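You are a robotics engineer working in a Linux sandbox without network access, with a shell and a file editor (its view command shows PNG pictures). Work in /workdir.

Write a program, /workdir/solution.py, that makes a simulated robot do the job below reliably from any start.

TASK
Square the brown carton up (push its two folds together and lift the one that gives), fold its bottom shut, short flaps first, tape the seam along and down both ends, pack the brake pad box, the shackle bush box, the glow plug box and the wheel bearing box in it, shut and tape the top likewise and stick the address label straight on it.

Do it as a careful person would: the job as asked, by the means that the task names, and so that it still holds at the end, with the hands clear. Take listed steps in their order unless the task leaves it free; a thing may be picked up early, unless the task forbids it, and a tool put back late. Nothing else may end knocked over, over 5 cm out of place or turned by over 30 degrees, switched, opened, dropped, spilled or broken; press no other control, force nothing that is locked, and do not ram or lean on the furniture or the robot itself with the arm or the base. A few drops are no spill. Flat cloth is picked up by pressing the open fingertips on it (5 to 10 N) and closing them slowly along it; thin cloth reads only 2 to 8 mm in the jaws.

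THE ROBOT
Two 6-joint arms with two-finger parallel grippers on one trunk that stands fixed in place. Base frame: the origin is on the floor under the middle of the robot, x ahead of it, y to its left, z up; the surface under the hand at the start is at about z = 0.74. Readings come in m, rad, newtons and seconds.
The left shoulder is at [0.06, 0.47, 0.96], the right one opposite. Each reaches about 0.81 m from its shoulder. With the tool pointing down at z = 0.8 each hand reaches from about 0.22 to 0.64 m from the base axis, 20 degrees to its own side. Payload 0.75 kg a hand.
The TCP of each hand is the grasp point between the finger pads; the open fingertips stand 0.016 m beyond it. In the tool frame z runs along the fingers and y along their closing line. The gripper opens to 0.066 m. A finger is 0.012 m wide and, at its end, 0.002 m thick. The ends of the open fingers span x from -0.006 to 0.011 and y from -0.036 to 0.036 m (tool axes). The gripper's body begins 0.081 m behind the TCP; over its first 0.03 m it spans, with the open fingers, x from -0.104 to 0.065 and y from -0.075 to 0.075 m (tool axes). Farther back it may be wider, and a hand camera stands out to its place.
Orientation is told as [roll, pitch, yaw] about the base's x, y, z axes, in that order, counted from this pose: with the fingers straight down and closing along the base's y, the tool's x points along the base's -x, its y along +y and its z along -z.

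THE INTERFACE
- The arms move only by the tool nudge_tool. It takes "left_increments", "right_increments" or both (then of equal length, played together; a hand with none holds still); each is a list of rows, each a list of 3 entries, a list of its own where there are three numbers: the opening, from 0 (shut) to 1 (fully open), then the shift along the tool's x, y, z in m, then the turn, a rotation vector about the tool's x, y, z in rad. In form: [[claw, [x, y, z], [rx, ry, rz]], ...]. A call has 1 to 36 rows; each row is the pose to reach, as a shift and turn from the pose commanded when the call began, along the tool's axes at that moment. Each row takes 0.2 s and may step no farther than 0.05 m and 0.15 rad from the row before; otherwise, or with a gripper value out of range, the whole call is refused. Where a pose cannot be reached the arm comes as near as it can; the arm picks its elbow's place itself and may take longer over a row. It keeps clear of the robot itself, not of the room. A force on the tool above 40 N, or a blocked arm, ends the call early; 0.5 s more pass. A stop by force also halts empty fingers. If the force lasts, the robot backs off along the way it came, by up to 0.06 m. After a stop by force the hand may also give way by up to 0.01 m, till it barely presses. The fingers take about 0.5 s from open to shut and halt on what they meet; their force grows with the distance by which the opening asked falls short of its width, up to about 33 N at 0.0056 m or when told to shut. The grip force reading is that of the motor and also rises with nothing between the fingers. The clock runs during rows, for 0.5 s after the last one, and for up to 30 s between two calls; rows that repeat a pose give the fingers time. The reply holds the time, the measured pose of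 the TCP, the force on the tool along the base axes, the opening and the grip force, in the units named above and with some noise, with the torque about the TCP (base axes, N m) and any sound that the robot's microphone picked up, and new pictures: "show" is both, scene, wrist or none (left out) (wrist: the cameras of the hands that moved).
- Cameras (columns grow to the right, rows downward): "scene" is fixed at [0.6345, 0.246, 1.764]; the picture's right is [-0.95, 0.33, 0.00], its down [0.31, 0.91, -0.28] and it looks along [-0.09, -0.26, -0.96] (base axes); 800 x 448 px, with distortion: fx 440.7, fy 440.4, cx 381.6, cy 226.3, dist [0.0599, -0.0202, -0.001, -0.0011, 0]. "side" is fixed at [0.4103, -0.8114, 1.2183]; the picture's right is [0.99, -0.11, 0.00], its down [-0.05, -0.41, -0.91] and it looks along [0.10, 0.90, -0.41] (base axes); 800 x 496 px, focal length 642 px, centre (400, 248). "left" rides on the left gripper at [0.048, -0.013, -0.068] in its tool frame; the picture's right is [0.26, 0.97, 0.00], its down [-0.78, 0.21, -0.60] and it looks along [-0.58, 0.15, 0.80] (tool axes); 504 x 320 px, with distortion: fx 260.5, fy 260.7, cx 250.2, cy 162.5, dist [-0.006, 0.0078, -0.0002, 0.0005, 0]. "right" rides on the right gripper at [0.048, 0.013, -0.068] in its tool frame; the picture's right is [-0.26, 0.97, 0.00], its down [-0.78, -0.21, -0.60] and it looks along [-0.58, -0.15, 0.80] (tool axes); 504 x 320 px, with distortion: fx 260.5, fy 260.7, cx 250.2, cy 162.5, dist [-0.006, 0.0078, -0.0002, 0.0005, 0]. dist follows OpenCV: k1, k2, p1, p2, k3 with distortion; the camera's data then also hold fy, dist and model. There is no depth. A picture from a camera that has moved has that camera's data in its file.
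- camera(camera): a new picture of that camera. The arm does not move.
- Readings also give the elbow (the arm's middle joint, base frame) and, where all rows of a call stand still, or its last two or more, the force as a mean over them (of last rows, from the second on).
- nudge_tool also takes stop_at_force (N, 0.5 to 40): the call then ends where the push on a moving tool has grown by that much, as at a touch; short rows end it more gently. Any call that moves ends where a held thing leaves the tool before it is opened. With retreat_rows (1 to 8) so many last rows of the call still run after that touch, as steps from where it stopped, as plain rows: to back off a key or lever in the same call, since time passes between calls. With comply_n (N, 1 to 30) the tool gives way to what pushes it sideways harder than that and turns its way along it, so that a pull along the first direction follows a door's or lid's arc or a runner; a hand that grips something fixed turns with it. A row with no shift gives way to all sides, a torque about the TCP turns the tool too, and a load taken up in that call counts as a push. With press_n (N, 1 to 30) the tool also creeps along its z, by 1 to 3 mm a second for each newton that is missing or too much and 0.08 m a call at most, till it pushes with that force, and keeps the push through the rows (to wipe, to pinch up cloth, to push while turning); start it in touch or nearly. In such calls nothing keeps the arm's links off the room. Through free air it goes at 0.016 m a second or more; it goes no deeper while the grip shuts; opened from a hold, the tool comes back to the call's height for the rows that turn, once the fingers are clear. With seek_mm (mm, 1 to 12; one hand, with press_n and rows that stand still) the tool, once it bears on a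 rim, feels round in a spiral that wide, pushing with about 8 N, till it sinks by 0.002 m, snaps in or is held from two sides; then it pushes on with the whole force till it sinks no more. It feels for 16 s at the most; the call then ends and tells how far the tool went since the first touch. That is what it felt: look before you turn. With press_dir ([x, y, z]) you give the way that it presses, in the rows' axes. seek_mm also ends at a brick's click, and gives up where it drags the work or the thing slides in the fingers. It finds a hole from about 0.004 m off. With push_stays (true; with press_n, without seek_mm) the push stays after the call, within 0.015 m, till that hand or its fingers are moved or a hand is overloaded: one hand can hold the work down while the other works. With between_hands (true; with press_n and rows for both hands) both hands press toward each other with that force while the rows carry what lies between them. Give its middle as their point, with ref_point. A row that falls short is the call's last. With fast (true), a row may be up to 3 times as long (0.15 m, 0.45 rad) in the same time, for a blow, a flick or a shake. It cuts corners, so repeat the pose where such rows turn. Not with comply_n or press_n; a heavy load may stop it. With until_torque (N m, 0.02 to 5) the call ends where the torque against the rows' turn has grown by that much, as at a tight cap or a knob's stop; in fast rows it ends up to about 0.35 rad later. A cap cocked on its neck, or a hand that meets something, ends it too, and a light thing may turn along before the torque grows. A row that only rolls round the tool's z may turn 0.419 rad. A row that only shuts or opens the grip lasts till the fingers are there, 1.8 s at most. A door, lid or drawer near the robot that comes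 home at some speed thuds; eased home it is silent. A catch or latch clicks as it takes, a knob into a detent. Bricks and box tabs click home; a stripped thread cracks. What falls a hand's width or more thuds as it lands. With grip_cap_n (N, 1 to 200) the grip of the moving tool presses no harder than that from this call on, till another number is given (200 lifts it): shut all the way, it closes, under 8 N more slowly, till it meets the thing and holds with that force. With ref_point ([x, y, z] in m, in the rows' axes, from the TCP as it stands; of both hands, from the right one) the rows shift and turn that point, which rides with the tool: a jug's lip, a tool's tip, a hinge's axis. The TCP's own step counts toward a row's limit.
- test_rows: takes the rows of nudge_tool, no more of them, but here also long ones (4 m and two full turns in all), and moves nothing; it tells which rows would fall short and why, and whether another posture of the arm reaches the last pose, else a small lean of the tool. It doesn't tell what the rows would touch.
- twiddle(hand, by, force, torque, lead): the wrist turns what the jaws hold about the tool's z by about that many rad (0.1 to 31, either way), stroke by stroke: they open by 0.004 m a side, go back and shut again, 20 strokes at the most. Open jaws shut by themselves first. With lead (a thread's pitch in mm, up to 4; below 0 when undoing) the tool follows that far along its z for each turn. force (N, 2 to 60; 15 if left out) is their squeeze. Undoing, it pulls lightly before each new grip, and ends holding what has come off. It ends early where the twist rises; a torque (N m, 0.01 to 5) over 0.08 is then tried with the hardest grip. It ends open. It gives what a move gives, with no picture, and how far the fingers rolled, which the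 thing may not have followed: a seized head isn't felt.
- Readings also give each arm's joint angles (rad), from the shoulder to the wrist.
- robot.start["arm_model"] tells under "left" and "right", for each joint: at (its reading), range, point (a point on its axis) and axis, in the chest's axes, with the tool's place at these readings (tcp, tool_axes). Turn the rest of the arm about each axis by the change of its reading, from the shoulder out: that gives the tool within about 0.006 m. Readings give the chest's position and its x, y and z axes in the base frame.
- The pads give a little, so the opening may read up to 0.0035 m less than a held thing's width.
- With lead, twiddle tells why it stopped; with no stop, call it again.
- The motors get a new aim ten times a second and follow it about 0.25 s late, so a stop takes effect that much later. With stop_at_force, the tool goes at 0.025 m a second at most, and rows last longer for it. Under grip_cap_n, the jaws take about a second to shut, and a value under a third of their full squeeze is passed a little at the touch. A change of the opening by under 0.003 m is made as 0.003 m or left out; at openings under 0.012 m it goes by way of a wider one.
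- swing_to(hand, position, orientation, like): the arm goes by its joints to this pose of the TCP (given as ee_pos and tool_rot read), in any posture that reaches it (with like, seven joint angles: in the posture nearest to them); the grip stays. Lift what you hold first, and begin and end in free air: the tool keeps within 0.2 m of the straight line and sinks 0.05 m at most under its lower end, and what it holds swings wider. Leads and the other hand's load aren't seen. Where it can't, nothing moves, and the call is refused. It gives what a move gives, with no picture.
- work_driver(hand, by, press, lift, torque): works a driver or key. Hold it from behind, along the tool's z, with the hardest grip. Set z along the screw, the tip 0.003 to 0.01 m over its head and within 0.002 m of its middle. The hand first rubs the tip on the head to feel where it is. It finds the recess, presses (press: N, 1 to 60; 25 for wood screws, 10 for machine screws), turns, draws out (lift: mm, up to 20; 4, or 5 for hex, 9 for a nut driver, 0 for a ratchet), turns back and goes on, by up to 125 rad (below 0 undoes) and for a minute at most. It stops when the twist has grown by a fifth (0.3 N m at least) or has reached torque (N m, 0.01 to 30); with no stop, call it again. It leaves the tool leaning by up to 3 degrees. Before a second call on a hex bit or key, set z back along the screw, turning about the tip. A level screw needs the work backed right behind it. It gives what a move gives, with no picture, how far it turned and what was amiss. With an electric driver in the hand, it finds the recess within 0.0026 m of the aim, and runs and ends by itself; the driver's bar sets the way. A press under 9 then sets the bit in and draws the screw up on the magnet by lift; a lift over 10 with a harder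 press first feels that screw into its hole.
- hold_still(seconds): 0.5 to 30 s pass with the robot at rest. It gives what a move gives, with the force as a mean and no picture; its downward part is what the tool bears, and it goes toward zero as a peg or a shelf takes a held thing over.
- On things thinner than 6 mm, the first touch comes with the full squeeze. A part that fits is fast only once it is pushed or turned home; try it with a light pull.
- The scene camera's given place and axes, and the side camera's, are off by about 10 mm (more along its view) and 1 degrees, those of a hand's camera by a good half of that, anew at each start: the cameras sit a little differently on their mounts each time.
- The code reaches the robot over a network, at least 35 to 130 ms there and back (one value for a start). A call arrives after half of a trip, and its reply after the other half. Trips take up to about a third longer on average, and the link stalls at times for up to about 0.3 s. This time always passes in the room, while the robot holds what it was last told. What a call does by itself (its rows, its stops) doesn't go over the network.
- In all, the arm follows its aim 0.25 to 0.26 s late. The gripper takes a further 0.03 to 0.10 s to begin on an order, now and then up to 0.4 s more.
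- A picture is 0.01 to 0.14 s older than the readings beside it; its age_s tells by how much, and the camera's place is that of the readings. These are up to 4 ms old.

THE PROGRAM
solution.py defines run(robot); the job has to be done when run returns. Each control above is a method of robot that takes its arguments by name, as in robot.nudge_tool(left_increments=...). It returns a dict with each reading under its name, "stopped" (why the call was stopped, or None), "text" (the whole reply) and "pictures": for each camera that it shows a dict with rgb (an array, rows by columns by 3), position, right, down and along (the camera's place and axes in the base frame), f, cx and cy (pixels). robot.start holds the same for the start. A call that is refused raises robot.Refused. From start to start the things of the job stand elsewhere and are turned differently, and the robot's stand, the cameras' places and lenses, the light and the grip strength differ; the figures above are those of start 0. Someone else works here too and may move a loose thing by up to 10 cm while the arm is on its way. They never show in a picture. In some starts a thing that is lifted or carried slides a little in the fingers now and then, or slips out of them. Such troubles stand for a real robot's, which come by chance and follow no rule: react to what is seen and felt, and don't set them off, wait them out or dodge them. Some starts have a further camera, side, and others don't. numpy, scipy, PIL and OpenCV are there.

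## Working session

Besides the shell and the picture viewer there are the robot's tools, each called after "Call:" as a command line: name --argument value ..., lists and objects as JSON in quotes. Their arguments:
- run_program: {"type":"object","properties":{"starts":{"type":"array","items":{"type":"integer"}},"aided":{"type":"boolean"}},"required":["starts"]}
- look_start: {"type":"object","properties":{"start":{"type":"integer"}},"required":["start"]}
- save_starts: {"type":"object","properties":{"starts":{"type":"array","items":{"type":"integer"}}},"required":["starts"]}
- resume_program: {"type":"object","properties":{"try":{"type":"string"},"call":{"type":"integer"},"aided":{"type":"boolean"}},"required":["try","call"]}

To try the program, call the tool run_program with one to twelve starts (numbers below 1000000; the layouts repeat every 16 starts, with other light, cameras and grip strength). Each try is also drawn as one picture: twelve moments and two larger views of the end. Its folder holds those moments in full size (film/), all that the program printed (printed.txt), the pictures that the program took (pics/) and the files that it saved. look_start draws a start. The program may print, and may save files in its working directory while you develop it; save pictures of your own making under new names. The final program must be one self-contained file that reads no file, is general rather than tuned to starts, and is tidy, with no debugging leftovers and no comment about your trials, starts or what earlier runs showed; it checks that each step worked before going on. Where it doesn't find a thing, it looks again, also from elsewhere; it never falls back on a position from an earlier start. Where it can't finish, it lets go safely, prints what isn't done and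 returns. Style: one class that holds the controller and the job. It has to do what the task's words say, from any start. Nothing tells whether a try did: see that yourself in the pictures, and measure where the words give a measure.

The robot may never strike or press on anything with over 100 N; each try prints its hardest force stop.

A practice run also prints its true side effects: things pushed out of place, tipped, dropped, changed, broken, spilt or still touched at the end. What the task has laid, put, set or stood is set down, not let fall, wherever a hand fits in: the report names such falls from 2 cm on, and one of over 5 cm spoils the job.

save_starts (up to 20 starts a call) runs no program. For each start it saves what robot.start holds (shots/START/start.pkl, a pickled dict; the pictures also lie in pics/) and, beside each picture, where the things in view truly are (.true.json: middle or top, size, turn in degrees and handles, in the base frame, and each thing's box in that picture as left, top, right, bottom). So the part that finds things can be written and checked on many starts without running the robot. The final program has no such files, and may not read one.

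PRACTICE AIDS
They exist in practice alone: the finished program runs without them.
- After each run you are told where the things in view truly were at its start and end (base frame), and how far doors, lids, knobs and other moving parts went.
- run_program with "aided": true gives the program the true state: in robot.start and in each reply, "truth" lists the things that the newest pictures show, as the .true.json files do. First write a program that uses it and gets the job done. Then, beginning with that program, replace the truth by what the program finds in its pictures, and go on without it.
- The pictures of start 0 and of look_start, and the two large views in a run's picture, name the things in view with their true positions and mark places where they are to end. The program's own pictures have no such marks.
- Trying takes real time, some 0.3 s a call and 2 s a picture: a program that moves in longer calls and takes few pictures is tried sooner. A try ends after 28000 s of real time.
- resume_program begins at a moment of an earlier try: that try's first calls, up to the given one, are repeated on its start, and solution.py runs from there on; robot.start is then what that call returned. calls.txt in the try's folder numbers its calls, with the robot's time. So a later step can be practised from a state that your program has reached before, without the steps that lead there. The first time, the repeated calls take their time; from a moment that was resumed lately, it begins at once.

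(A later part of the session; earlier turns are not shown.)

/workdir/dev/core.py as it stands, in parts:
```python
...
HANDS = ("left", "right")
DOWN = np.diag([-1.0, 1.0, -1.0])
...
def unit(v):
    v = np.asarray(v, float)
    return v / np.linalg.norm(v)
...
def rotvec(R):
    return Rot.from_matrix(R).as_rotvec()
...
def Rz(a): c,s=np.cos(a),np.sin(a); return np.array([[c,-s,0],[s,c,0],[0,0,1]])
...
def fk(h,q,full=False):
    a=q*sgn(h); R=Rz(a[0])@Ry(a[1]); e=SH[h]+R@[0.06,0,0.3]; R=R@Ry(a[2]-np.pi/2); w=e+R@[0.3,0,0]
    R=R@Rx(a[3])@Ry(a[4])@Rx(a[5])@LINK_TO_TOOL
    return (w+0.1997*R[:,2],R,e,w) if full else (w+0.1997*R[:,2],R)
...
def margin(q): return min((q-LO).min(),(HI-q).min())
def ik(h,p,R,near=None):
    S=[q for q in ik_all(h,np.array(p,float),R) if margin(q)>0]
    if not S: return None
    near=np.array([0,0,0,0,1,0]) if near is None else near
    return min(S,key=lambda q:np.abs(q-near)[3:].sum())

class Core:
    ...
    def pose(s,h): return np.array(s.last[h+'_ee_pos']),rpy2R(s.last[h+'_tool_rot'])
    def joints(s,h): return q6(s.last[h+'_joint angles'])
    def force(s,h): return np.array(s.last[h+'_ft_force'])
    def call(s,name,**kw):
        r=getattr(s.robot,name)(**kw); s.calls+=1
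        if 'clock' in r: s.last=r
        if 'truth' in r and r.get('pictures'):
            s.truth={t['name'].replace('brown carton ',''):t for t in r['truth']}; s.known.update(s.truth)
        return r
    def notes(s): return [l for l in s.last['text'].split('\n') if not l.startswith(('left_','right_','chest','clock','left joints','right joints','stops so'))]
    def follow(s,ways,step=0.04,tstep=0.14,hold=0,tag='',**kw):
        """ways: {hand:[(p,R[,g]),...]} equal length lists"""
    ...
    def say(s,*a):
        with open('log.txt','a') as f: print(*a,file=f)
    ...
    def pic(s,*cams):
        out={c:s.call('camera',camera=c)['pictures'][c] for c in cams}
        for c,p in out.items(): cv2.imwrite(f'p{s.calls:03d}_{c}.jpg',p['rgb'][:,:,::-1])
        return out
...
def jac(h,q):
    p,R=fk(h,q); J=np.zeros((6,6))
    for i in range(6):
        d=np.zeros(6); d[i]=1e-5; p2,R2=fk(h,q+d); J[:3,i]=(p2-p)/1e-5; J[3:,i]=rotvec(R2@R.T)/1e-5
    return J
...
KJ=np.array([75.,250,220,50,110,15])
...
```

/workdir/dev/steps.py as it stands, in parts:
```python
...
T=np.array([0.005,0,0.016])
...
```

View /workdir/v/m.png

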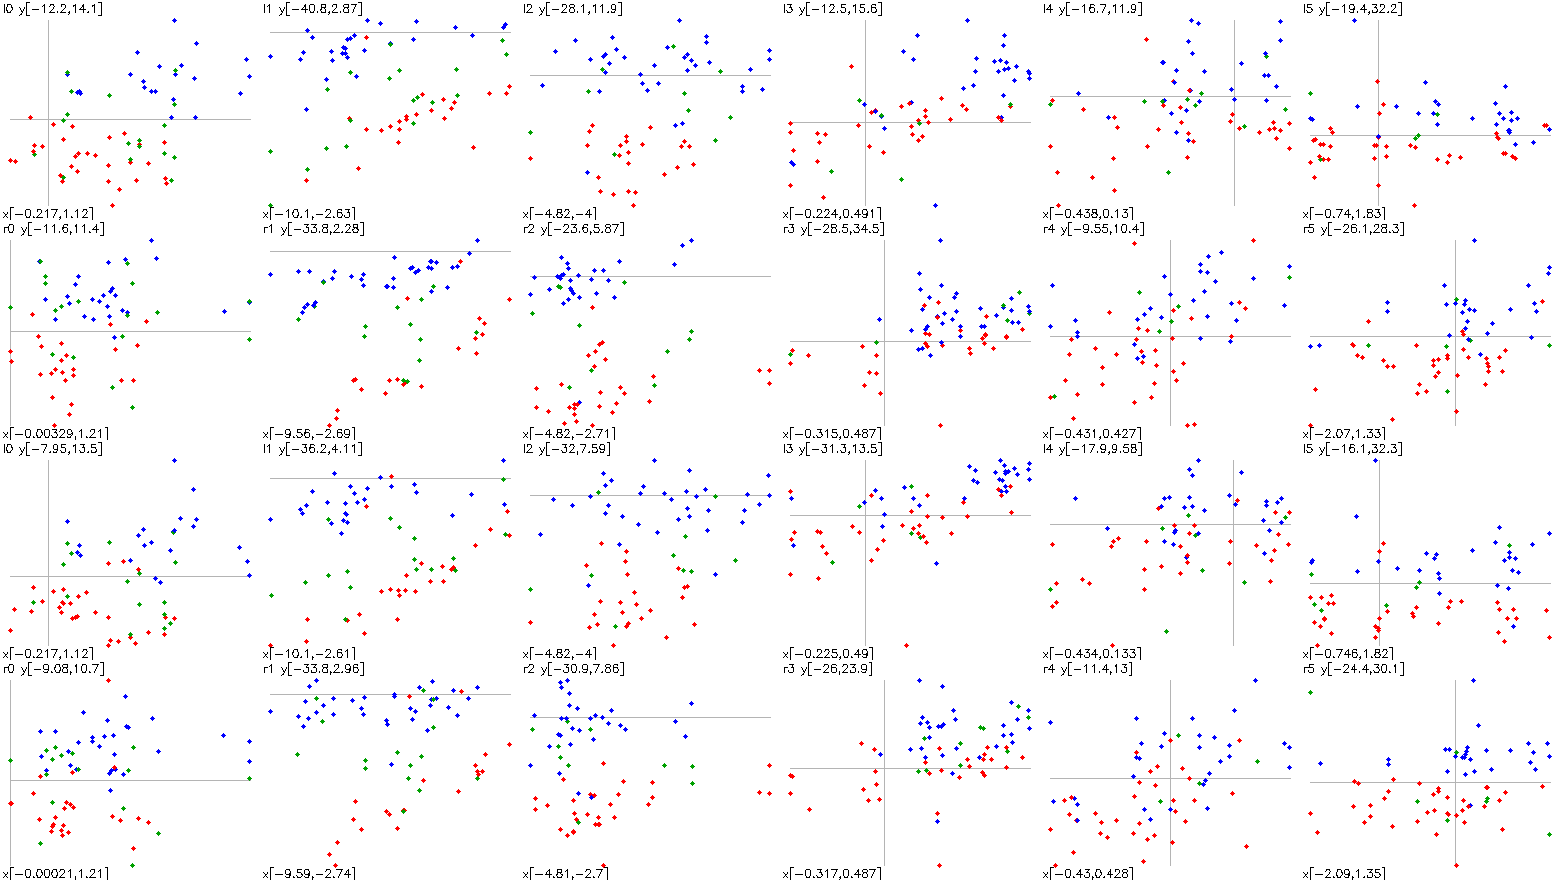

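```bash
cd /workdir; cat >> dev/core.py <<'E'

MASS=9.81*np.array([0.9,0.6,0.9])
def grav(h,q):
    def U(q):
        p,R,e,w=fk(h,q,True); return MASS@[e[2],w[2],(w+0.07*R[:,2])[2]]
    U0=U(q); return np.array([(U(q+1e-5*np.eye(6)[i])-U0)/1e-5 for i in range(6)])
SAG=np.array([0,2.1,2.3,15,8,0])*1e-3; FR0=np.array([4.3,2.5,9.0,4,3.3,7])*1e-3; FR1=np.array([0,1.2,0.1,0,0,0])*1e-3
class Arm(Core):
    """moves with feed-forward for sag, friction and force; aim[h]=(p,R,F) is the wanted state"""
    def __init__(s,robot):
        super().__init__(robot); s.reset()
        for h in HANDS:
            q=s.joints(h); s.cmd[h]=(fk(h,q+SAG*grav(h,q))[0],DOWN.copy())
    def reset(s):
        s.aim={h:(*s.pose(h),np.zeros(3)) for h in HANDS}; s.q={h:ik(h,*s.pose(h),s.joints(h)) for h in HANDS}; s.side={h:np.zeros(6) for h in HANDS}; s.weight=getattr(s,'weight',{h:0 for h in HANDS})
    def command(s,h,p,R,F):
        q=ik(h,p,R,s.q[h])
        if q is None: s.say('   UNREACHABLE',h,np.round(p,3)); return p,R
        s.side[h]=np.clip(s.side[h]+(q-s.q[h])/0.003,-1,1); s.q[h]=q; G=grav(h,q)
        return fk(h,q+SAG*G+s.side[h]*(FR0+FR1*abs(G))+jac(h,q)[:3].T@(F+s.weight[h]*Z)/KJ)
    def move(s,ways,step=0.03,tstep=0.12,hold=0,tag='',**kw):
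        """ways: {hand:[(p,R[,g[,F]]),...]}"""
        hs=list(ways); out={h:[] for h in hs}
        for k in range(len(ways[hs[0]])):
            n=1; seg={}
            for h in hs:
                w=list(ways[h][k])+[None]*4; a=s.aim[h]
                p=a[0] if w[0] is None else np.array(w[0],float); R=a[1] if w[1] is None else w[1]; F=np.zeros(3) if w[3] is None else np.array(w[3],float); rv=rotvec(R@a[1].T)
                seg[h]=(p,R,F,rv,w[2]); n=max(n,*(int(np.ceil(x-1e-6)) for x in (np.linalg.norm(p-a[0])/step,np.linalg.norm(rv)/tstep,np.linalg.norm(F-a[2])/4)))
            for h in hs:
                p,R,F,rv,g=seg[h]; a=s.aim[h]
                for i in range(1,n+1): t=i/n; out[h].append((*s.command(h,a[0]+(p-a[0])*t,Rot.from_rotvec(rv*t).as_matrix()@a[1],a[2]+(F-a[2])*t),g))
                s.aim[h]=(p,R,F)
        r=s.follow(out,step=0.049,tstep=0.148,hold=hold,tag=tag,**kw)
        if r['stopped'] or 'out of reach' in r['text']:
            for h in hs: s.aim[h]=(*s.pose(h),np.zeros(3)); s.q[h]=s.joints(h)
        return r
    def to(s,h,p=None,R=None,g=None,F=None,**kw): return s.move({h:[(p,R,g,F)]},**kw)
    def report(s,hs,tag=''):
        o=f'{s.calls} t{s.last["clock"]:.0f} {tag}'
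        for h in hs:
            pm,Rm=s.pose(h); o+=f' {h[0]}:{np.round(pm,3).tolist()} e{np.round((pm-s.aim[h][0])*1000).astype(int).tolist()} F{np.round(s.force(h)).astype(int).tolist()} o{s.last[h+"_opening"]:.3f}'
        s.say(o.replace(', ',','),*[x[:110] for x in s.notes()])
    def swing(s,h,p,R,like=None):
        q=ik(h,p,R,like); s.side[h]=np.sign(q-s.q[h]); s.q[h]=q; s.aim[h]=(np.array(p,float),R,np.zeros(3))
        pc,Rc=s.command(h,p,R,np.zeros(3)); Core.swing(s,h,pc,Rc,q)
    def load(s,run,n):
        s.aim=None; Core.load(s,run,n)
        if s.aim is None: s.reset()
E
cat > solution.py <<'E'
import sys; sys.path.insert(0,'/workdir/dev')
from steps import *
import pickle
def run(robot):
    b=Arm(robot); rng=np.random.default_rng(2); out=[]; h='left'; b.pic('scene')
    C=np.mean([t['centre'] for n,t in b.known.items() if 'box' in n],0)
    ax=unit([-0.58,0.15,0.8])
    for k in range(28):
        while True:
            p=np.array([rng.uniform(0.25,0.58),rng.uniform(0.0,0.4),rng.uniform(0.88,1.08)])
            R=Rot.from_rotvec([rng.uniform(-1,0.6),rng.uniform(-0.9,0.5),0]).as_matrix()@Rz(rng.uniform(-2.5,2.5))@DOWN
            q=ik(h,p,R,b.joints(h)); d=C-(p+R@[0.048,-0.013,-0.068])
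            if q is not None and q[4]>0.2 and margin(q)>0.15 and q[2]>0.6 and unit(d)@(R@ax)>0.93 and np.linalg.norm(d)>0.24: break
        try: b.swing(h,p,R)
        except robot.Refused: continue
        b.to(h,p+rng.normal(size=3)*0.01,hold=1)
        r=b.call('camera',camera=h); c=dict(r['pictures'][h]); c.pop('rgb')
        out.append((c,r['truth'],{k:v for k,v in b.last.items() if k not in('pictures',)}))
    pickle.dump(out,open('cal.pkl','wb'))
E
```

```text
(no output)
```

Call:
run_program --starts '[3,21]' --aided true

```text
start 3: the program ran to its end; ended at 89 s after 83 calls; force stops 0; side effects: none; picture: runs/032_start3/film.png
truly, at the start (base frame, m): brown carton middle [0.374, -0.037, 0.742], turned -79.0 degrees; brake pad box middle [0.333, 0.178, 0.759], turned -92.0 degrees; brown carton inside top [0.33, -0.045, 0.818], turned -79.0 degrees; shackle bush box middle [0.56, 0.306, 0.76], turned 6.0 degrees; glow plug box middle [0.422, 0.184, 0.752], turned -77.0 degrees; wheel bearing box middle [0.589, 0.129, 0.751], turned -116.0 degrees; address label middle [0.334, 0.323, 0.815], turned -87.0 degrees; brown carton left wall middle [0.367, -0.002, 0.748], turned to 2.0 degrees (shut 90.0, open 0.0); brown carton left bottom flap middle [0.284, -0.019, 0.748], turned to 0.0 degrees (shut 90.0, open 0.0); brown carton front bottom flap middle [0.287, -0.054, 0.742], turned to 0.0 degrees (shut 90.0, open 0.0); brown carton back wall middle [0.403, -0.184, 0.751], turned to 178.0 degrees (shut 90.0, open 0.0); brown carton back bottom flap middle [0.316, -0.201, 0.751], turned to 0.0 degrees (shut 90.0, open 0.0); brown carton left top flap middle [0.45, 0.015, 0.748], turned to 0.0 degrees (shut 90.0, open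 0.0); brown carton front top flap middle [0.461, -0.019, 0.742], turned to 0.0 degrees (shut 90.0, open 0.0); brown carton back top flap middle [0.49, -0.166, 0.751], turned to 0.0 degrees (shut 90.0, open 0.0); label feeder middle [0.36, 0.324, 0.777], turned -87.0 degrees
truly, at the end (base frame, m): brown carton middle [0.374, -0.037, 0.742], turned -79.0 degrees; brake pad box middle [0.333, 0.178, 0.759], turned -92.0 degrees; brown carton inside top [0.33, -0.045, 0.818], turned -79.0 degrees; shackle bush box middle [0.56, 0.306, 0.76], turned 6.0 degrees; glow plug box middle [0.422, 0.184, 0.752], turned -77.0 degrees; wheel bearing box middle [0.589, 0.129, 0.751], turned -116.0 degrees; address label middle [0.334, 0.323, 0.815], turned -87.0 degrees; brown carton left wall middle [0.367, -0.002, 0.748], turned to 2.0 degrees (shut 90.0, open 0.0); brown carton left bottom flap middle [0.284, -0.019, 0.748], turned to 0.0 degrees (shut 90.0, open 0.0); brown carton front bottom flap middle [0.287, -0.054, 0.742], turned to 0.0 degrees (shut 90.0, open 0.0); label feeder middle [0.36, 0.324, 0.777], turned -87.0 degrees; brown carton back wall middle [0.403, -0.184, 0.751], turned to 178.0 degrees (shut 90.0, open 0.0); brown carton back bottom flap middle [0.316, -0.201, 0.751], turned to 0.0 degrees (shut 90.0, open 0.0); brown carton left top flap middle [0.45, 0.015, 0.748], turned to 0.0 degrees (shut 90.0, open 0.0); brown carton front top flap middle [0.461, -0.019, 0.742], turned to 0.0 degrees (shut 90.0, open 0.0); brown carton back top flap middle [0.49, -0.166, 0.751], turned to 0.0 degrees (shut 90.0, open 0.0)
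truly, parts that move: brown carton left wall turns from 90 (shut) to 0 (open) degrees: 2 at the start, 2 to 2 on the way, 2 at the end; brown carton left bottom flap turns from 90 (shut) to 0 (open) degrees: 0 at the start, 0 to 0 on the way, 0 at the end; brown carton front bottom flap turns from 90 (shut) to 0 (open) degrees: 0 at the start, 0 to 0 on the way, 0 at the end; brown carton back wall turns from 90 (shut) to 0 (open) degrees: 178 at the start, 178 to 178 on the way, 178 at the end; brown carton back bottom flap turns from 90 (shut) to 0 (open) degrees: 0 at the start, 0 to 0 on the way, 0 at the end; brown carton left top flap turns from 90 (shut) to 0 (open) degrees: 0 at the start, 0 to 0 on the way, 0 at the end; brown carton front top flap turns from 90 (shut) to 0 (open) degrees: 0 at the start, 0 to 0 on the way, 0 at the end; brown carton back top flap turns from 90 (shut) to 0 (open) degrees: 0 at the start, 0 to 0 on the way, 0 at the end

start 21: the program ran to its end; ended at 87 s after 85 calls; force stops 0; side effects: none; picture: runs/032_start21/film.png
truly, at the start (base frame, m): brown carton middle [0.382, -0.092, 0.742], turned -74.0 degrees; brake pad box middle [0.365, 0.124, 0.759], turned 99.0 degrees; brown carton inside top [0.339, -0.104, 0.818], turned -74.0 degrees; shackle bush box middle [0.538, 0.132, 0.76], turned -28.0 degrees; glow plug box middle [0.633, 0.224, 0.752], turned -169.0 degrees; wheel bearing box middle [0.31, 0.248, 0.751], turned -165.0 degrees; address label middle [0.43, 0.26, 0.815], turned -78.0 degrees; brown carton left bottom flap middle [0.291, -0.081, 0.748], turned to 0.0 degrees (shut 90.0, open 0.0); brown carton front bottom flap middle [0.296, -0.116, 0.742], turned to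 0.0 degrees (shut 90.0, open 0.0); brown carton left wall middle [0.372, -0.058, 0.748], turned to 2.0 degrees (shut 90.0, open 0.0); brown carton back bottom flap middle [0.337, -0.26, 0.751], turned to 0.0 degrees (shut 90.0, open 0.0); brown carton back wall middle [0.422, -0.236, 0.751], turned to 178.0 degrees (shut 90.0, open 0.0); label feeder middle [0.455, 0.266, 0.777], turned -78.0 degrees; brown carton right bottom flap middle [0.35, -0.293, 0.744], turned to -0.0 degrees (shut 90.0, open 0.0); brown carton left top flap middle [0.454, -0.035, 0.748], turned to 0.0 degrees (shut 90.0, open 0.0); brown carton front top flap middle [0.467, -0.068, 0.742], turned to 0.0 degrees (shut 90.0, open 0.0)
truly, at the end (base frame, m): brown carton middle [0.382, -0.092, 0.742], turned -74.0 degrees; brake pad box middle [0.365, 0.124, 0.759], turned 99.0 degrees; brown carton inside top [0.339, -0.104, 0.818], turned -74.0 degrees; shackle bush box middle [0.538, 0.132, 0.76], turned -28.0 degrees; glow plug box middle [0.633, 0.224, 0.752], turned -169.0 degrees; wheel bearing box middle [0.31, 0.248, 0.751], turned -165.0 degrees; address label middle [0.43, 0.26, 0.815], turned -78.0 degrees; label feeder middle [0.455, 0.266, 0.777], turned -78.0 degrees; brown carton left bottom flap middle [0.291, -0.081, 0.748], turned to 0.0 degrees (shut 90.0, open 0.0); brown carton front bottom flap middle [0.296, -0.116, 0.742], turned to 0.0 degrees (shut 90.0, open 0.0); brown carton left wall middle [0.372, -0.058, 0.748], turned to 2.0 degrees (shut 90.0, open 0.0); brown carton back bottom flap middle [0.337, -0.26, 0.751], turned to 0.0 degrees (shut 90.0, open 0.0); brown carton back wall middle [0.422, -0.236, 0.751], turned to 178.0 degrees (shut 90.0, open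 0.0); brown carton right bottom flap middle [0.35, -0.293, 0.744], turned to -0.0 degrees (shut 90.0, open 0.0); brown carton left top flap middle [0.454, -0.035, 0.748], turned to 0.0 degrees (shut 90.0, open 0.0); brown carton front top flap middle [0.467, -0.068, 0.742], turned to 0.0 degrees (shut 90.0, open 0.0)
truly, parts that move: brown carton left bottom flap turns from 90 (shut) to 0 (open) degrees: 0 at the start, 0 to 0 on the way, 0 at the end; brown carton front bottom flap turns from 90 (shut) to 0 (open) degrees: 0 at the start, 0 to 0 on the way, 0 at the end; brown carton left wall turns from 90 (shut) to 0 (open) degrees: 2 at the start, 2 to 2 on the way, 2 at the end; brown carton back bottom flap turns from 90 (shut) to 0 (open) degrees: 0 at the start, 0 to 0 on the way, 0 at the end; brown carton back wall turns from 90 (shut) to 0 (open) degrees: 178 at the start, 178 to 178 on the way, 178 at the end; brown carton right bottom flap turns from 90 (shut) to 0 (open) degrees: -0 at the start, -0 to -0 on the way, -0 at the end; brown carton left top flap turns from 90 (shut) to 0 (open) degrees: 0 at the start, 0 to 0 on the way, 0 at the end; brown carton front top flap turns from 90 (shut) to 0 (open) degrees: 0 at the start, 0 to 0 on the way, 0 at the end
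```

```bash
cd /workdir; D=$(ls -d runs/* | tail -1); grep -v swing $D/log.txt | cut -c1-100 | head -30; python3 -c "
import pickle
D=pickle.load(open('$D/cal.pkl','rb')); print(len(D)); print(D[0][0]); print([(t['name'],t.get('box')) for t in D[0][1]])"
```

```text
3 t3  l:[0.363,0.37,0.985] e[0,-1,0] F[-2,0,-3] o0.066
6 t7  l:[0.266,0.389,1.011] e[0,0,0] F[0,2,-4] o0.066
9 t11  l:[0.412,0.234,0.991] e[0,0,0] F[-5,3,0] o0.066
12 t14  l:[0.499,0.36,0.927] e[0,-2,0] F[-4,2,1] o0.066
15 t17  l:[0.296,0.168,0.914] e[0,-2,1] F[-3,6,0] o0.066
18 t19  l:[0.332,0.202,0.952] e[1,-1,-1] F[-4,4,-1] o0.066
21 t22  l:[0.404,0.264,0.978] e[0,0,-1] F[6,-1,-1] o0.066
24 t24  l:[0.291,0.254,0.912] e[-1,0,-1] F[2,-5,0] o0.066
27 t28  l:[0.427,0.39,1.059] e[0,-1,1] F[3,0,-1] o0.066
30 t32  l:[0.463,0.258,1.042] e[-1,-1,0] F[8,-2,0] o0.066
33 t35  l:[0.383,0.282,1.04] e[1,1,-1] F[0,0,-2] o0.066
36 t39  l:[0.571,0.234,0.926] e[0,-1,-1] F[0,0,2] o0.066
39 t43  l:[0.539,0.286,0.926] e[0,1,0] F[-8,3,-1] o0.066
42 t46  l:[0.419,0.294,0.916] e[0,-1,-1] F[4,0,-2] o0.066
45 t50  l:[0.549,0.177,1.089] e[-1,0,-1] F[-11,4,-6] o0.066
48 t55  l:[0.495,0.277,1.013] e[1,2,-1] F[-7,5,-2] o0.066
51 t58  l:[0.339,0.216,0.917] e[0,-1,0] F[-4,4,1] o0.066
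54 t61  l:[0.418,0.339,0.897] e[1,0,0] F[-4,1,1] o0.066
57 t64  l:[0.42,0.196,0.979] e[2,0,-1] F[1,-1,-2] o0.066
60 t67  l:[0.488,0.094,0.965] e[0,0,-1] F[-6,4,0] o0.066
63 t71  l:[0.259,0.37,1.068] e[0,0,0] F[1,-3,3] o0.066
66 t73  l:[0.323,0.278,1.038] e[1,0,0] F[-3,2,-2] o0.066
69 t76  l:[0.249,0.373,1.006] e[0,0,0] F[0,0,-4] o0.066
72 t79  l:[0.425,0.317,1.081] e[0,1,0] F[-4,-1,-2] o0.066
75 t82  l:[0.434,0.158,0.896] e[-1,0,-2] F[0,0,3] o0.066
78 t86  l:[0.345,0.297,0.967] e[-1,1,-1] F[0,-1,2] o0.066
81 t89  l:[0.344,0.284,1.046] e[0,0,2] F[-3,0,0] o0.066
27
{'position': array([0.3204, 0.4114, 1.0445]), 'right': array([ 0.727 , -0.1879,  0.6604]), 'down': array([-0.4651, -0.8424,  0.2723]), 'along': array([ 0.5051, -0.5052, -0.6998]), 'f': 260.5, 'cx': 250.2, 'cy': 162.5, 'fy': 260.7, 'dist': array([-0.006 ,  0.0078, -0.0002,  0.0005,  0.    ]), 'model': 'radial', 'age_s': 0.046}
[('brown carton', None), ('brake pad box', None), ('brown carton inside', None), ('shackle bush box', None), ('glow plug box', None), ('wheel bearing box', None), ('address label', None), ('label feeder', None), ('brown carton left wall', None), ('brown carton left bottom flap', None), ('brown carton front bottom flap', None), ('brown carton back wall', None), ('brown carton back bottom flap', None), ('brown carton left top flap', None), ('brown carton front top flap', None), ('brown carton back top flap', None)]
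```

```bash
cd /workdir; ls; ls dev; cat dev/core.py; cat dev/steps.py; cat solution.py
```

```text
dev
pics
runs
shots
solution.py
start0
v
__pycache__
base0.py
core.py
crop.py
fric.py
lay.py
mont.py
plot.py
show.sh
steps.py
top.py
import numpy as np, cv2
from scipy.spatial.transform import Rotation as Rot

HANDS = ("left", "right")
DOWN = np.diag([-1.0, 1.0, -1.0])
LINK_TO_TOOL = np.array([[0.0, 0, 1], [0, 1, 0], [-1, 0, 0]])
X, Y, Z = np.eye(3)
rad = np.radians
def unit(v):
    v = np.asarray(v, float)
    return v / np.linalg.norm(v)
def turn(axis, angle):
    return Rot.from_rotvec(unit(axis) * angle).as_matrix()
def rotvec(R):
    return Rot.from_matrix(R).as_rotvec()
def tool_axes(z, y):
    z = unit(z); y = unit(np.asarray(y, float) - z * np.dot(y, z))
    return np.column_stack([np.cross(y, z), y, z])
def rpy2R(r): return Rot.from_euler('xyz', r).as_matrix() @ DOWN
def R2rpy(R): return Rot.from_matrix(R @ DOWN).as_euler('xyz')
def Rx(a): c,s=np.cos(a),np.sin(a); return np.array([[1,0,0],[0,c,-s],[0,s,c]])
def Ry(a): c,s=np.cos(a),np.sin(a); return np.array([[c,0,s],[0,1,0],[-s,0,c]])
def Rz(a): c,s=np.cos(a),np.sin(a); return np.array([[c,-s,0],[s,c,0],[0,0,1]])
SH={'left':np.array([0.06,0.47,0.96]),'right':np.array([0.06,-0.47,0.96])}
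LO=np.array([-3.054,-1.815,0.035,-3.054,-1.8326,-3.054]); HI=np.array([3.054,1.2217,3.1067,3.054,2.199,3.054])
def sgn(h): return np.array([-1,1,1,-1,1,-1.]) if h=='left' else np.ones(6)
def q6(q7): return np.delete(np.array(q7,float),2)
def fk(h,q,full=False):
    a=q*sgn(h); R=Rz(a[0])@Ry(a[1]); e=SH[h]+R@[0.06,0,0.3]; R=R@Ry(a[2]-np.pi/2); w=e+R@[0.3,0,0]
    R=R@Rx(a[3])@Ry(a[4])@Rx(a[5])@LINK_TO_TOOL
    return (w+0.1997*R[:,2],R,e,w) if full else (w+0.1997*R[:,2],R)
def ik_all(h,p,R):
    w=p-0.1997*R[:,2]-SH[h]; a0=np.arctan2(w[1],w[0]); r=np.hypot(w[0],w[1]); d=np.hypot(r,w[2]); L1=np.hypot(0.06,0.3); L2=0.3
    if d>L1+L2-1e-4: return []
    A=np.arccos((L1*L1+d*d-L2*L2)/(2*L1*d)); B=np.arccos((L1*L1+L2*L2-d*d)/(2*L1*L2))
    lean=np.arctan2(r,w[2])-A; a1=lean-np.arctan2(0.06,0.3); a2=np.pi-B+np.arctan2(0.06,0.3)
    M=(Rz(a0)@Ry(a1+a2-np.pi/2)).T@R@LINK_TO_TOOL.T
    out=[]
    for s in (1,-1):
        a4=s*np.arccos(np.clip(M[0,0],-1,1)); a3=np.arctan2(s*M[1,0],-s*M[2,0]); a5=np.arctan2(s*M[0,1],s*M[0,2])
        out.append(np.array([a0,a1,a2,a3,a4,a5])*sgn(h))
    return out
def margin(q): return min((q-LO).min(),(HI-q).min())
def ik(h,p,R,near=None):
    S=[q for q in ik_all(h,np.array(p,float),R) if margin(q)>0]
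    if not S: return None
    near=np.array([0,0,0,0,1,0]) if near is None else near
    return min(S,key=lambda q:np.abs(q-near)[3:].sum())

class Core:
    def __init__(s,robot):
        s.robot=robot; s.last=robot.start; s.calls=0
        s.cmd={h:s.pose(h) for h in HANDS}; s.grip={h:1.0 for h in HANDS}; s.truth={t['name'].replace('brown carton ',''):t for t in robot.start.get('truth',[])}; s.known=dict(s.truth)
    def pose(s,h): return np.array(s.last[h+'_ee_pos']),rpy2R(s.last[h+'_tool_rot'])
    def joints(s,h): return q6(s.last[h+'_joint angles'])
    def force(s,h): return np.array(s.last[h+'_ft_force'])
    def call(s,name,**kw):
        r=getattr(s.robot,name)(**kw); s.calls+=1
        if 'clock' in r: s.last=r
        if 'truth' in r and r.get('pictures'):
            s.truth={t['name'].replace('brown carton ',''):t for t in r['truth']}; s.known.update(s.truth)
        return r
    def notes(s): return [l for l in s.last['text'].split('\n') if not l.startswith(('left_','right_','chest','clock','left joints','right joints','stops so'))]
    def follow(s,ways,step=0.04,tstep=0.14,hold=0,tag='',**kw):
        """ways: {hand:[(p,R[,g]),...]} equal length lists"""
        hs=list(ways); cur={h:s.cmd[h] for h in hs}; g={h:s.grip[h] for h in hs}; rows={h:[] for h in hs}
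        for k in range(len(ways[hs[0]])):
            n=1; seg={}
            for h in hs:
                w=ways[h][k]; p=cur[h][0] if w[0] is None else np.array(w[0],float); R=cur[h][1] if w[1] is None else w[1]
                if len(w)>2 and w[2] is not None: g[h]=w[2]
                rv=rotvec(R@cur[h][1].T); seg[h]=(p,R,rv)
                n=max(n,int(np.ceil(np.linalg.norm(p-cur[h][0])/step-1e-6)),int(np.ceil(np.linalg.norm(rv)/tstep-1e-6)))
            for h in hs:
                p,R,rv=seg[h]
                for i in range(1,n+1): rows[h].append((cur[h][0]+(p-cur[h][0])*i/n,Rot.from_rotvec(rv*i/n).as_matrix()@cur[h][1],g[h]))
                cur[h]=(p,R)
        for h in hs: rows[h]+=[rows[h][-1]]*hold
        N=len(rows[hs[0]]); i=0
        while i<N:
            j=min(N,i+36)
            for h in hs:
                for k in range(i,j):
                    if np.linalg.norm(rotvec(s.cmd[h][1].T@rows[h][k][1]))>2.9: j=k; break
            args=dict(kw)
            if j<N: args.pop('show',None)
            for h in hs:
                p0,Ra=s.cmd[h]
                args[h+'_increments']=[[float(gg),[float(x) for x in Ra.T@(p-p0)],[float(x) for x in rotvec(Ra.T@R)]] for p,R,gg in rows[h][i:j]]
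            r=s.call('nudge_tool',**args)
            bad=r['stopped'] or 'out of reach' in r['text']
            for h in hs:
                pm,Rm=s.pose(h)
                if bad and 'measured one' in r['text']: s.cmd[h]=(pm,Rm)
                elif bad:
                    P=[s.cmd[h]]+[x[:2] for x in rows[h][i:j]]; best=None
                    for a,b in zip(P[:-1],P[1:]):
                        d=b[0]-a[0]; t=np.clip(np.dot(pm-a[0],d)/max(d@d,1e-12),0,1); c=a[0]+t*d
                        e=np.linalg.norm(c-pm)+0.1*np.linalg.norm(rotvec(Rm@b[1].T))
                        if best is None or e<best[0]: best=(e,c,Rot.from_rotvec(rotvec(b[1]@a[1].T)*t).as_matrix()@a[1])
                    s.cmd[h]=best[1:]
                else: s.cmd[h]=rows[h][j-1][:2]
                s.grip[h]=rows[h][j-1][2]
                if 'press_n' in kw and not bad:
                    d=s.cmd[h][1]@np.array(kw.get('press_dir',Z),float); s.cmd[h]=(s.cmd[h][0]+d*(np.dot(pm-s.cmd[h][0],d)+kw['press_n']/1500),s.cmd[h][1])
            i=j
            if bad: break
        s.report(hs,tag)
        return s.last
    def report(s,hs,tag=''):
        o=f'{s.calls} t{s.last["clock"]:.0f} {tag}'
        for h in hs:
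            pm,Rm=s.pose(h); o+=f' {h[0]}:{np.round(pm,3).tolist()} e{np.round((pm-s.cmd[h][0])*1000).astype(int).tolist()} F{np.round(s.force(h)).astype(int).tolist()} o{s.last[h+"_opening"]:.4f}'
        n=s.notes()
        s.say(o,*[x[:110] for x in n])
        import pickle
        with open('log.pkl','ab') as f: pickle.dump((s.calls,tag,dict(s.cmd),{k:v for k,v in s.last.items() if k not in('pictures','text')}),f)
    def say(s,*a):
        with open('log.txt','a') as f: print(*a,file=f)
    def save(s):
        import pickle
        pickle.dump({k:v for k,v in s.__dict__.items() if k not in('robot','last')},open(f'state{s.calls}.pkl','wb')); s.say('SAVED',s.calls)
    def load(s,run,n):
        import pickle,glob
        s.__dict__.update(pickle.load(open(glob.glob(f'/workdir/runs/{run}*/state{n}.pkl')[0],'rb'))); s.calls=n
    def go(s,h,p=None,R=None,g=None,**kw): return s.follow({h:[(p,R,g)]},**kw)
    def by(s,h,d,**kw): return s.go(h,s.cmd[h][0]+d,**kw)
    def swing(s,h,p,R,like=None):
        kw={}
        if like is None: like=ik(h,p,R)
        if like is not None: kw['like']=[float(x) for x in np.insert(like,2,0)]
        s.call('swing_to',hand=h,position=[float(x) for x in p],orientation=[float(x) for x in R2rpy(R)],**kw)
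        s.cmd[h]=(np.array(p,float),R); s.report([h],'swing q'+str(np.round(s.joints(h),2).tolist()))
    def settle(s,h,p,R=None,n=2,tol=0.0012):
        for _ in range(n):
            pm,Rm=s.pose(h)
            if np.linalg.norm(pm-p)<tol: break
            s.go(h,s.cmd[h][0]+(p-pm),None if R is None else R@Rm.T@s.cmd[h][1])
    def pic(s,*cams):
        out={c:s.call('camera',camera=c)['pictures'][c] for c in cams}
        for c,p in out.items(): cv2.imwrite(f'p{s.calls:03d}_{c}.jpg',p['rgb'][:,:,::-1])
        return out
    def tell(s,*keys):
        for n,t in s.truth.items():
            if any(k in n for k in keys) or not keys:
                s.say('   ',n,t.get('centre',t.get('top')),*[f'{k}={t[k]}' for k in ('now','yaw','tilt') if k in t])
    def theta(s):
        for n in ('left wall','right wall'):
            if n in s.truth: return s.truth[n]['now']
        if 'back wall' in s.truth: return 180-s.truth['back wall']['now']
        return -1
    def flat(s):
        t=s.known['brown carton']; a=rad(t['yaw']); u=-np.array([np.cos(a),np.sin(a),0]); c=np.array(t['centre']); c[2]=0.74
        return c+0.11*u,u,np.cross(u,Z)
    def angles(s):
        s.say('    ',' '.join(''.join(w[0] for w in n.split())+'=%.0f'%t['now'] for n,t in sorted(s.truth.items(),key=lambda x:x[0].split()[1:]+[x[0]]) if 'now' in t),*[(t['centre'],t['yaw'],t['tilt']) for n,t in s.truth.items() if n=='brown carton'])

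def jac(h,q):
    p,R=fk(h,q); J=np.zeros((6,6))
    for i in range(6):
        d=np.zeros(6); d[i]=1e-5; p2,R2=fk(h,q+d); J[:3,i]=(p2-p)/1e-5; J[3:,i]=rotvec(R2@R.T)/1e-5
    return J
def readlog(run):
    import pickle,glob
    out=[]
    with open(glob.glob(f'/workdir/runs/{run}*/log.pkl')[0],'rb') as f:
        while True:
            try: out.append(pickle.load(f))
            except EOFError: return out
KJ=np.array([75.,250,220,50,110,15])
def lean(h,p,R,F,near=None):
    """command that makes the tool at (p,R) push with F"""
    q=ik(h,p,R,near)
    if q is None: return p,R
    J=jac(h,q); d=J@((J[:3].T@F)/KJ)
    return p+d[:3],Rot.from_rotvec(d[3:]).as_matrix()@R
def fromlog(b,run,n):
    e=[x for x in readlog(run) if x[0]<=n][-1]; b.cmd=e[2]; b.calls=n
    for h in HANDS: b.grip[h]=0.0 if b.last[h+'_gripper_force']>8 else min(1,b.last[h+'_opening']/0.0659)

MASS=9.81*np.array([0.9,0.6,0.9])
def grav(h,q):
    def U(q):
        p,R,e,w=fk(h,q,True); return MASS@[e[2],w[2],(w+0.07*R[:,2])[2]]
    U0=U(q); return np.array([(U(q+1e-5*np.eye(6)[i])-U0)/1e-5 for i in range(6)])
SAG=np.array([0,2.1,2.3,15,8,0])*1e-3; FR0=np.array([4.3,2.5,9.0,4,3.3,7])*1e-3; FR1=np.array([0,1.2,0.1,0,0,0])*1e-3
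class Arm(Core):
    """moves with feed-forward for sag, friction and force; aim[h]=(p,R,F) is the wanted state"""
    def __init__(s,robot):
        super().__init__(robot); s.reset()
        for h in HANDS:
            q=s.joints(h); s.cmd[h]=(fk(h,q+SAG*grav(h,q))[0],DOWN.copy())
    def reset(s):
        s.aim={h:(*s.pose(h),np.zeros(3)) for h in HANDS}; s.q={h:ik(h,*s.pose(h),s.joints(h)) for h in HANDS}; s.side={h:np.zeros(6) for h in HANDS}; s.weight=getattr(s,'weight',{h:0 for h in HANDS})
    def command(s,h,p,R,F):
        q=ik(h,p,R,s.q[h])
        if q is None: s.say('   UNREACHABLE',h,np.round(p,3)); return p,R
        s.side[h]=np.clip(s.side[h]+(q-s.q[h])/0.003,-1,1); s.q[h]=q; G=grav(h,q)
        return fk(h,q+SAG*G+s.side[h]*(FR0+FR1*abs(G))+jac(h,q)[:3].T@(F+s.weight[h]*Z)/KJ)
    def move(s,ways,step=0.03,tstep=0.12,hold=0,tag='',**kw):
        """ways: {hand:[(p,R[,g[,F]]),...]}"""
        hs=list(ways); out={h:[] for h in hs}
        for k in range(len(ways[hs[0]])):
            n=1; seg={}
            for h in hs:
                w=list(ways[h][k])+[None]*4; a=s.aim[h]
                p=a[0] if w[0] is None else np.array(w[0],float); R=a[1] if w[1] is None else w[1]; F=np.zeros(3) if w[3] is None else np.array(w[3],float); rv=rotvec(R@a[1].T)
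                seg[h]=(p,R,F,rv,w[2]); n=max(n,*(int(np.ceil(x-1e-6)) for x in (np.linalg.norm(p-a[0])/step,np.linalg.norm(rv)/tstep,np.linalg.norm(F-a[2])/4)))
            for h in hs:
                p,R,F,rv,g=seg[h]; a=s.aim[h]
                for i in range(1,n+1): t=i/n; out[h].append((*s.command(h,a[0]+(p-a[0])*t,Rot.from_rotvec(rv*t).as_matrix()@a[1],a[2]+(F-a[2])*t),g))
                s.aim[h]=(p,R,F)
        r=s.follow(out,step=0.049,tstep=0.148,hold=hold,tag=tag,**kw)
        if r['stopped'] or 'out of reach' in r['text']:
            for h in hs: s.aim[h]=(*s.pose(h),np.zeros(3)); s.q[h]=s.joints(h)
        return r
    def to(s,h,p=None,R=None,g=None,F=None,**kw): return s.move({h:[(p,R,g,F)]},**kw)
    def report(s,hs,tag=''):
        o=f'{s.calls} t{s.last["clock"]:.0f} {tag}'
        for h in hs:
            pm,Rm=s.pose(h); o+=f' {h[0]}:{np.round(pm,3).tolist()} e{np.round((pm-s.aim[h][0])*1000).astype(int).tolist()} F{np.round(s.force(h)).astype(int).tolist()} o{s.last[h+"_opening"]:.3f}'
        s.say(o.replace(', ',','),*[x[:110] for x in s.notes()])
    def swing(s,h,p,R,like=None):
        q=ik(h,p,R,like); s.side[h]=np.sign(q-s.q[h]); s.q[h]=q; s.aim[h]=(np.array(p,float),R,np.zeros(3))
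        pc,Rc=s.command(h,p,R,np.zeros(3)); Core.swing(s,h,pc,Rc,q)
    def load(s,run,n):
        s.aim=None; Core.load(s,run,n)
        if s.aim is None: s.reset()
from core import *
T=np.array([0.005,0,0.016])
def tip(b,h,T=T): p,R=b.pose(h); return p+R@T
def open_up(b,LF,u,v):
    LF=LF-0.01*v; RF=LF-0.37*u; b.grip={h:0 for h in HANDS}; T=np.array([0.0095,0,0.016])
    def do(*ps,step=0.01,hold=2,pic=False):
        w={'left':[],'right':[]}
        for l,r,F,dn,dr,tl,tr in ps:
            RL=tool_axes(-Z*np.cos(rad(tl))-u*np.sin(rad(tl)),-v); RR=tool_axes(-Z*np.cos(rad(tr))+u*np.sin(rad(tr)),v)
            d=unit(l-r); w['left'].append((*lean('left',l-RL@T,RL,-F*u-dn*Z),0)); w['right'].append((*lean('right',r-RR@T,RR,F*d-dr*Z),0))
        b.follow(w,step=step,hold=hold)
        if pic: b.pic('side'); b.angles()
    do((LF+0.01*u+0.08*Z,RF-0.01*u+0.08*Z,0,0,0,10,-4),step=0.04,hold=0)
    do((LF+0.01*u-0.002*Z,RF-0.01*u-0.004*Z,0,3,3,10,-4))
    hl=tip(b,'left',T)[2]-0.74; hr=tip(b,'right',T)[2]-0.74
    do((LF+(hl-0.002)*Z,RF+(hr-0.001)*Z,7,6,2,10,-4))
    l0=tip(b,'left',T); r0=tip(b,'right',T); b.say(np.round(l0-LF,4),np.round(r0-RF,4))
    def arc(th,F,tl=10,tr=0,sh=0): return (l0-0.001*Z-sh*u,r0-sh*u+0.15*(u*(1-np.cos(rad(th)))+Z*(np.sin(rad(th))-0.035)),F,4,0,tl,tr)
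    do(arc(12,10,10,-4),arc(12,21,10,-4),arc(12,21,10,-2),arc(12,21,10,0),arc(12,21,10,2),arc(12,21,10,4),arc(12,15,10,-2),pic=True)
    if b.theta()<4: return None
    do(arc(22,10,10,-3),arc(30,7,10,-3),arc(40,5,10,-3),arc(48,3,10,-3),pic=True)
    return do,arc
def squeeze_pose(h,c,u,w,tau=35,g=1.0):
    s=1 if h=='left' else -1
    z=-s*u*np.cos(rad(tau))-w*np.sin(rad(tau)); R=tool_axes(z,np.cross(z,-w))
    return c-R@np.array([0,0,0.016]),R,g
import sys; sys.path.insert(0,'/workdir/dev')
from steps import *
import pickle
def run(robot):
    b=Arm(robot); rng=np.random.default_rng(2); out=[]; h='left'; b.pic('scene')
    C=np.mean([t['centre'] for n,t in b.known.items() if 'box' in n],0)
    ax=unit([-0.58,0.15,0.8])
    for k in range(28):
        while True:
            p=np.array([rng.uniform(0.25,0.58),rng.uniform(0.0,0.4),rng.uniform(0.88,1.08)])
            R=Rot.from_rotvec([rng.uniform(-1,0.6),rng.uniform(-0.9,0.5),0]).as_matrix()@Rz(rng.uniform(-2.5,2.5))@DOWN
            q=ik(h,p,R,b.joints(h)); d=C-(p+R@[0.048,-0.013,-0.068])
            if q is not None and q[4]>0.2 and margin(q)>0.15 and q[2]>0.6 and unit(d)@(R@ax)>0.93 and np.linalg.norm(d)>0.24: break
        try: b.swing(h,p,R)
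        except robot.Refused: continue
        b.to(h,p+rng.normal(size=3)*0.01,hold=1)
        r=b.call('camera',camera=h); c=dict(r['pictures'][h]); c.pop('rgb')
        out.append((c,r['truth'],{k:v for k,v in b.last.items() if k not in('pictures',)}))
    pickle.dump(out,open('cal.pkl','wb'))
```

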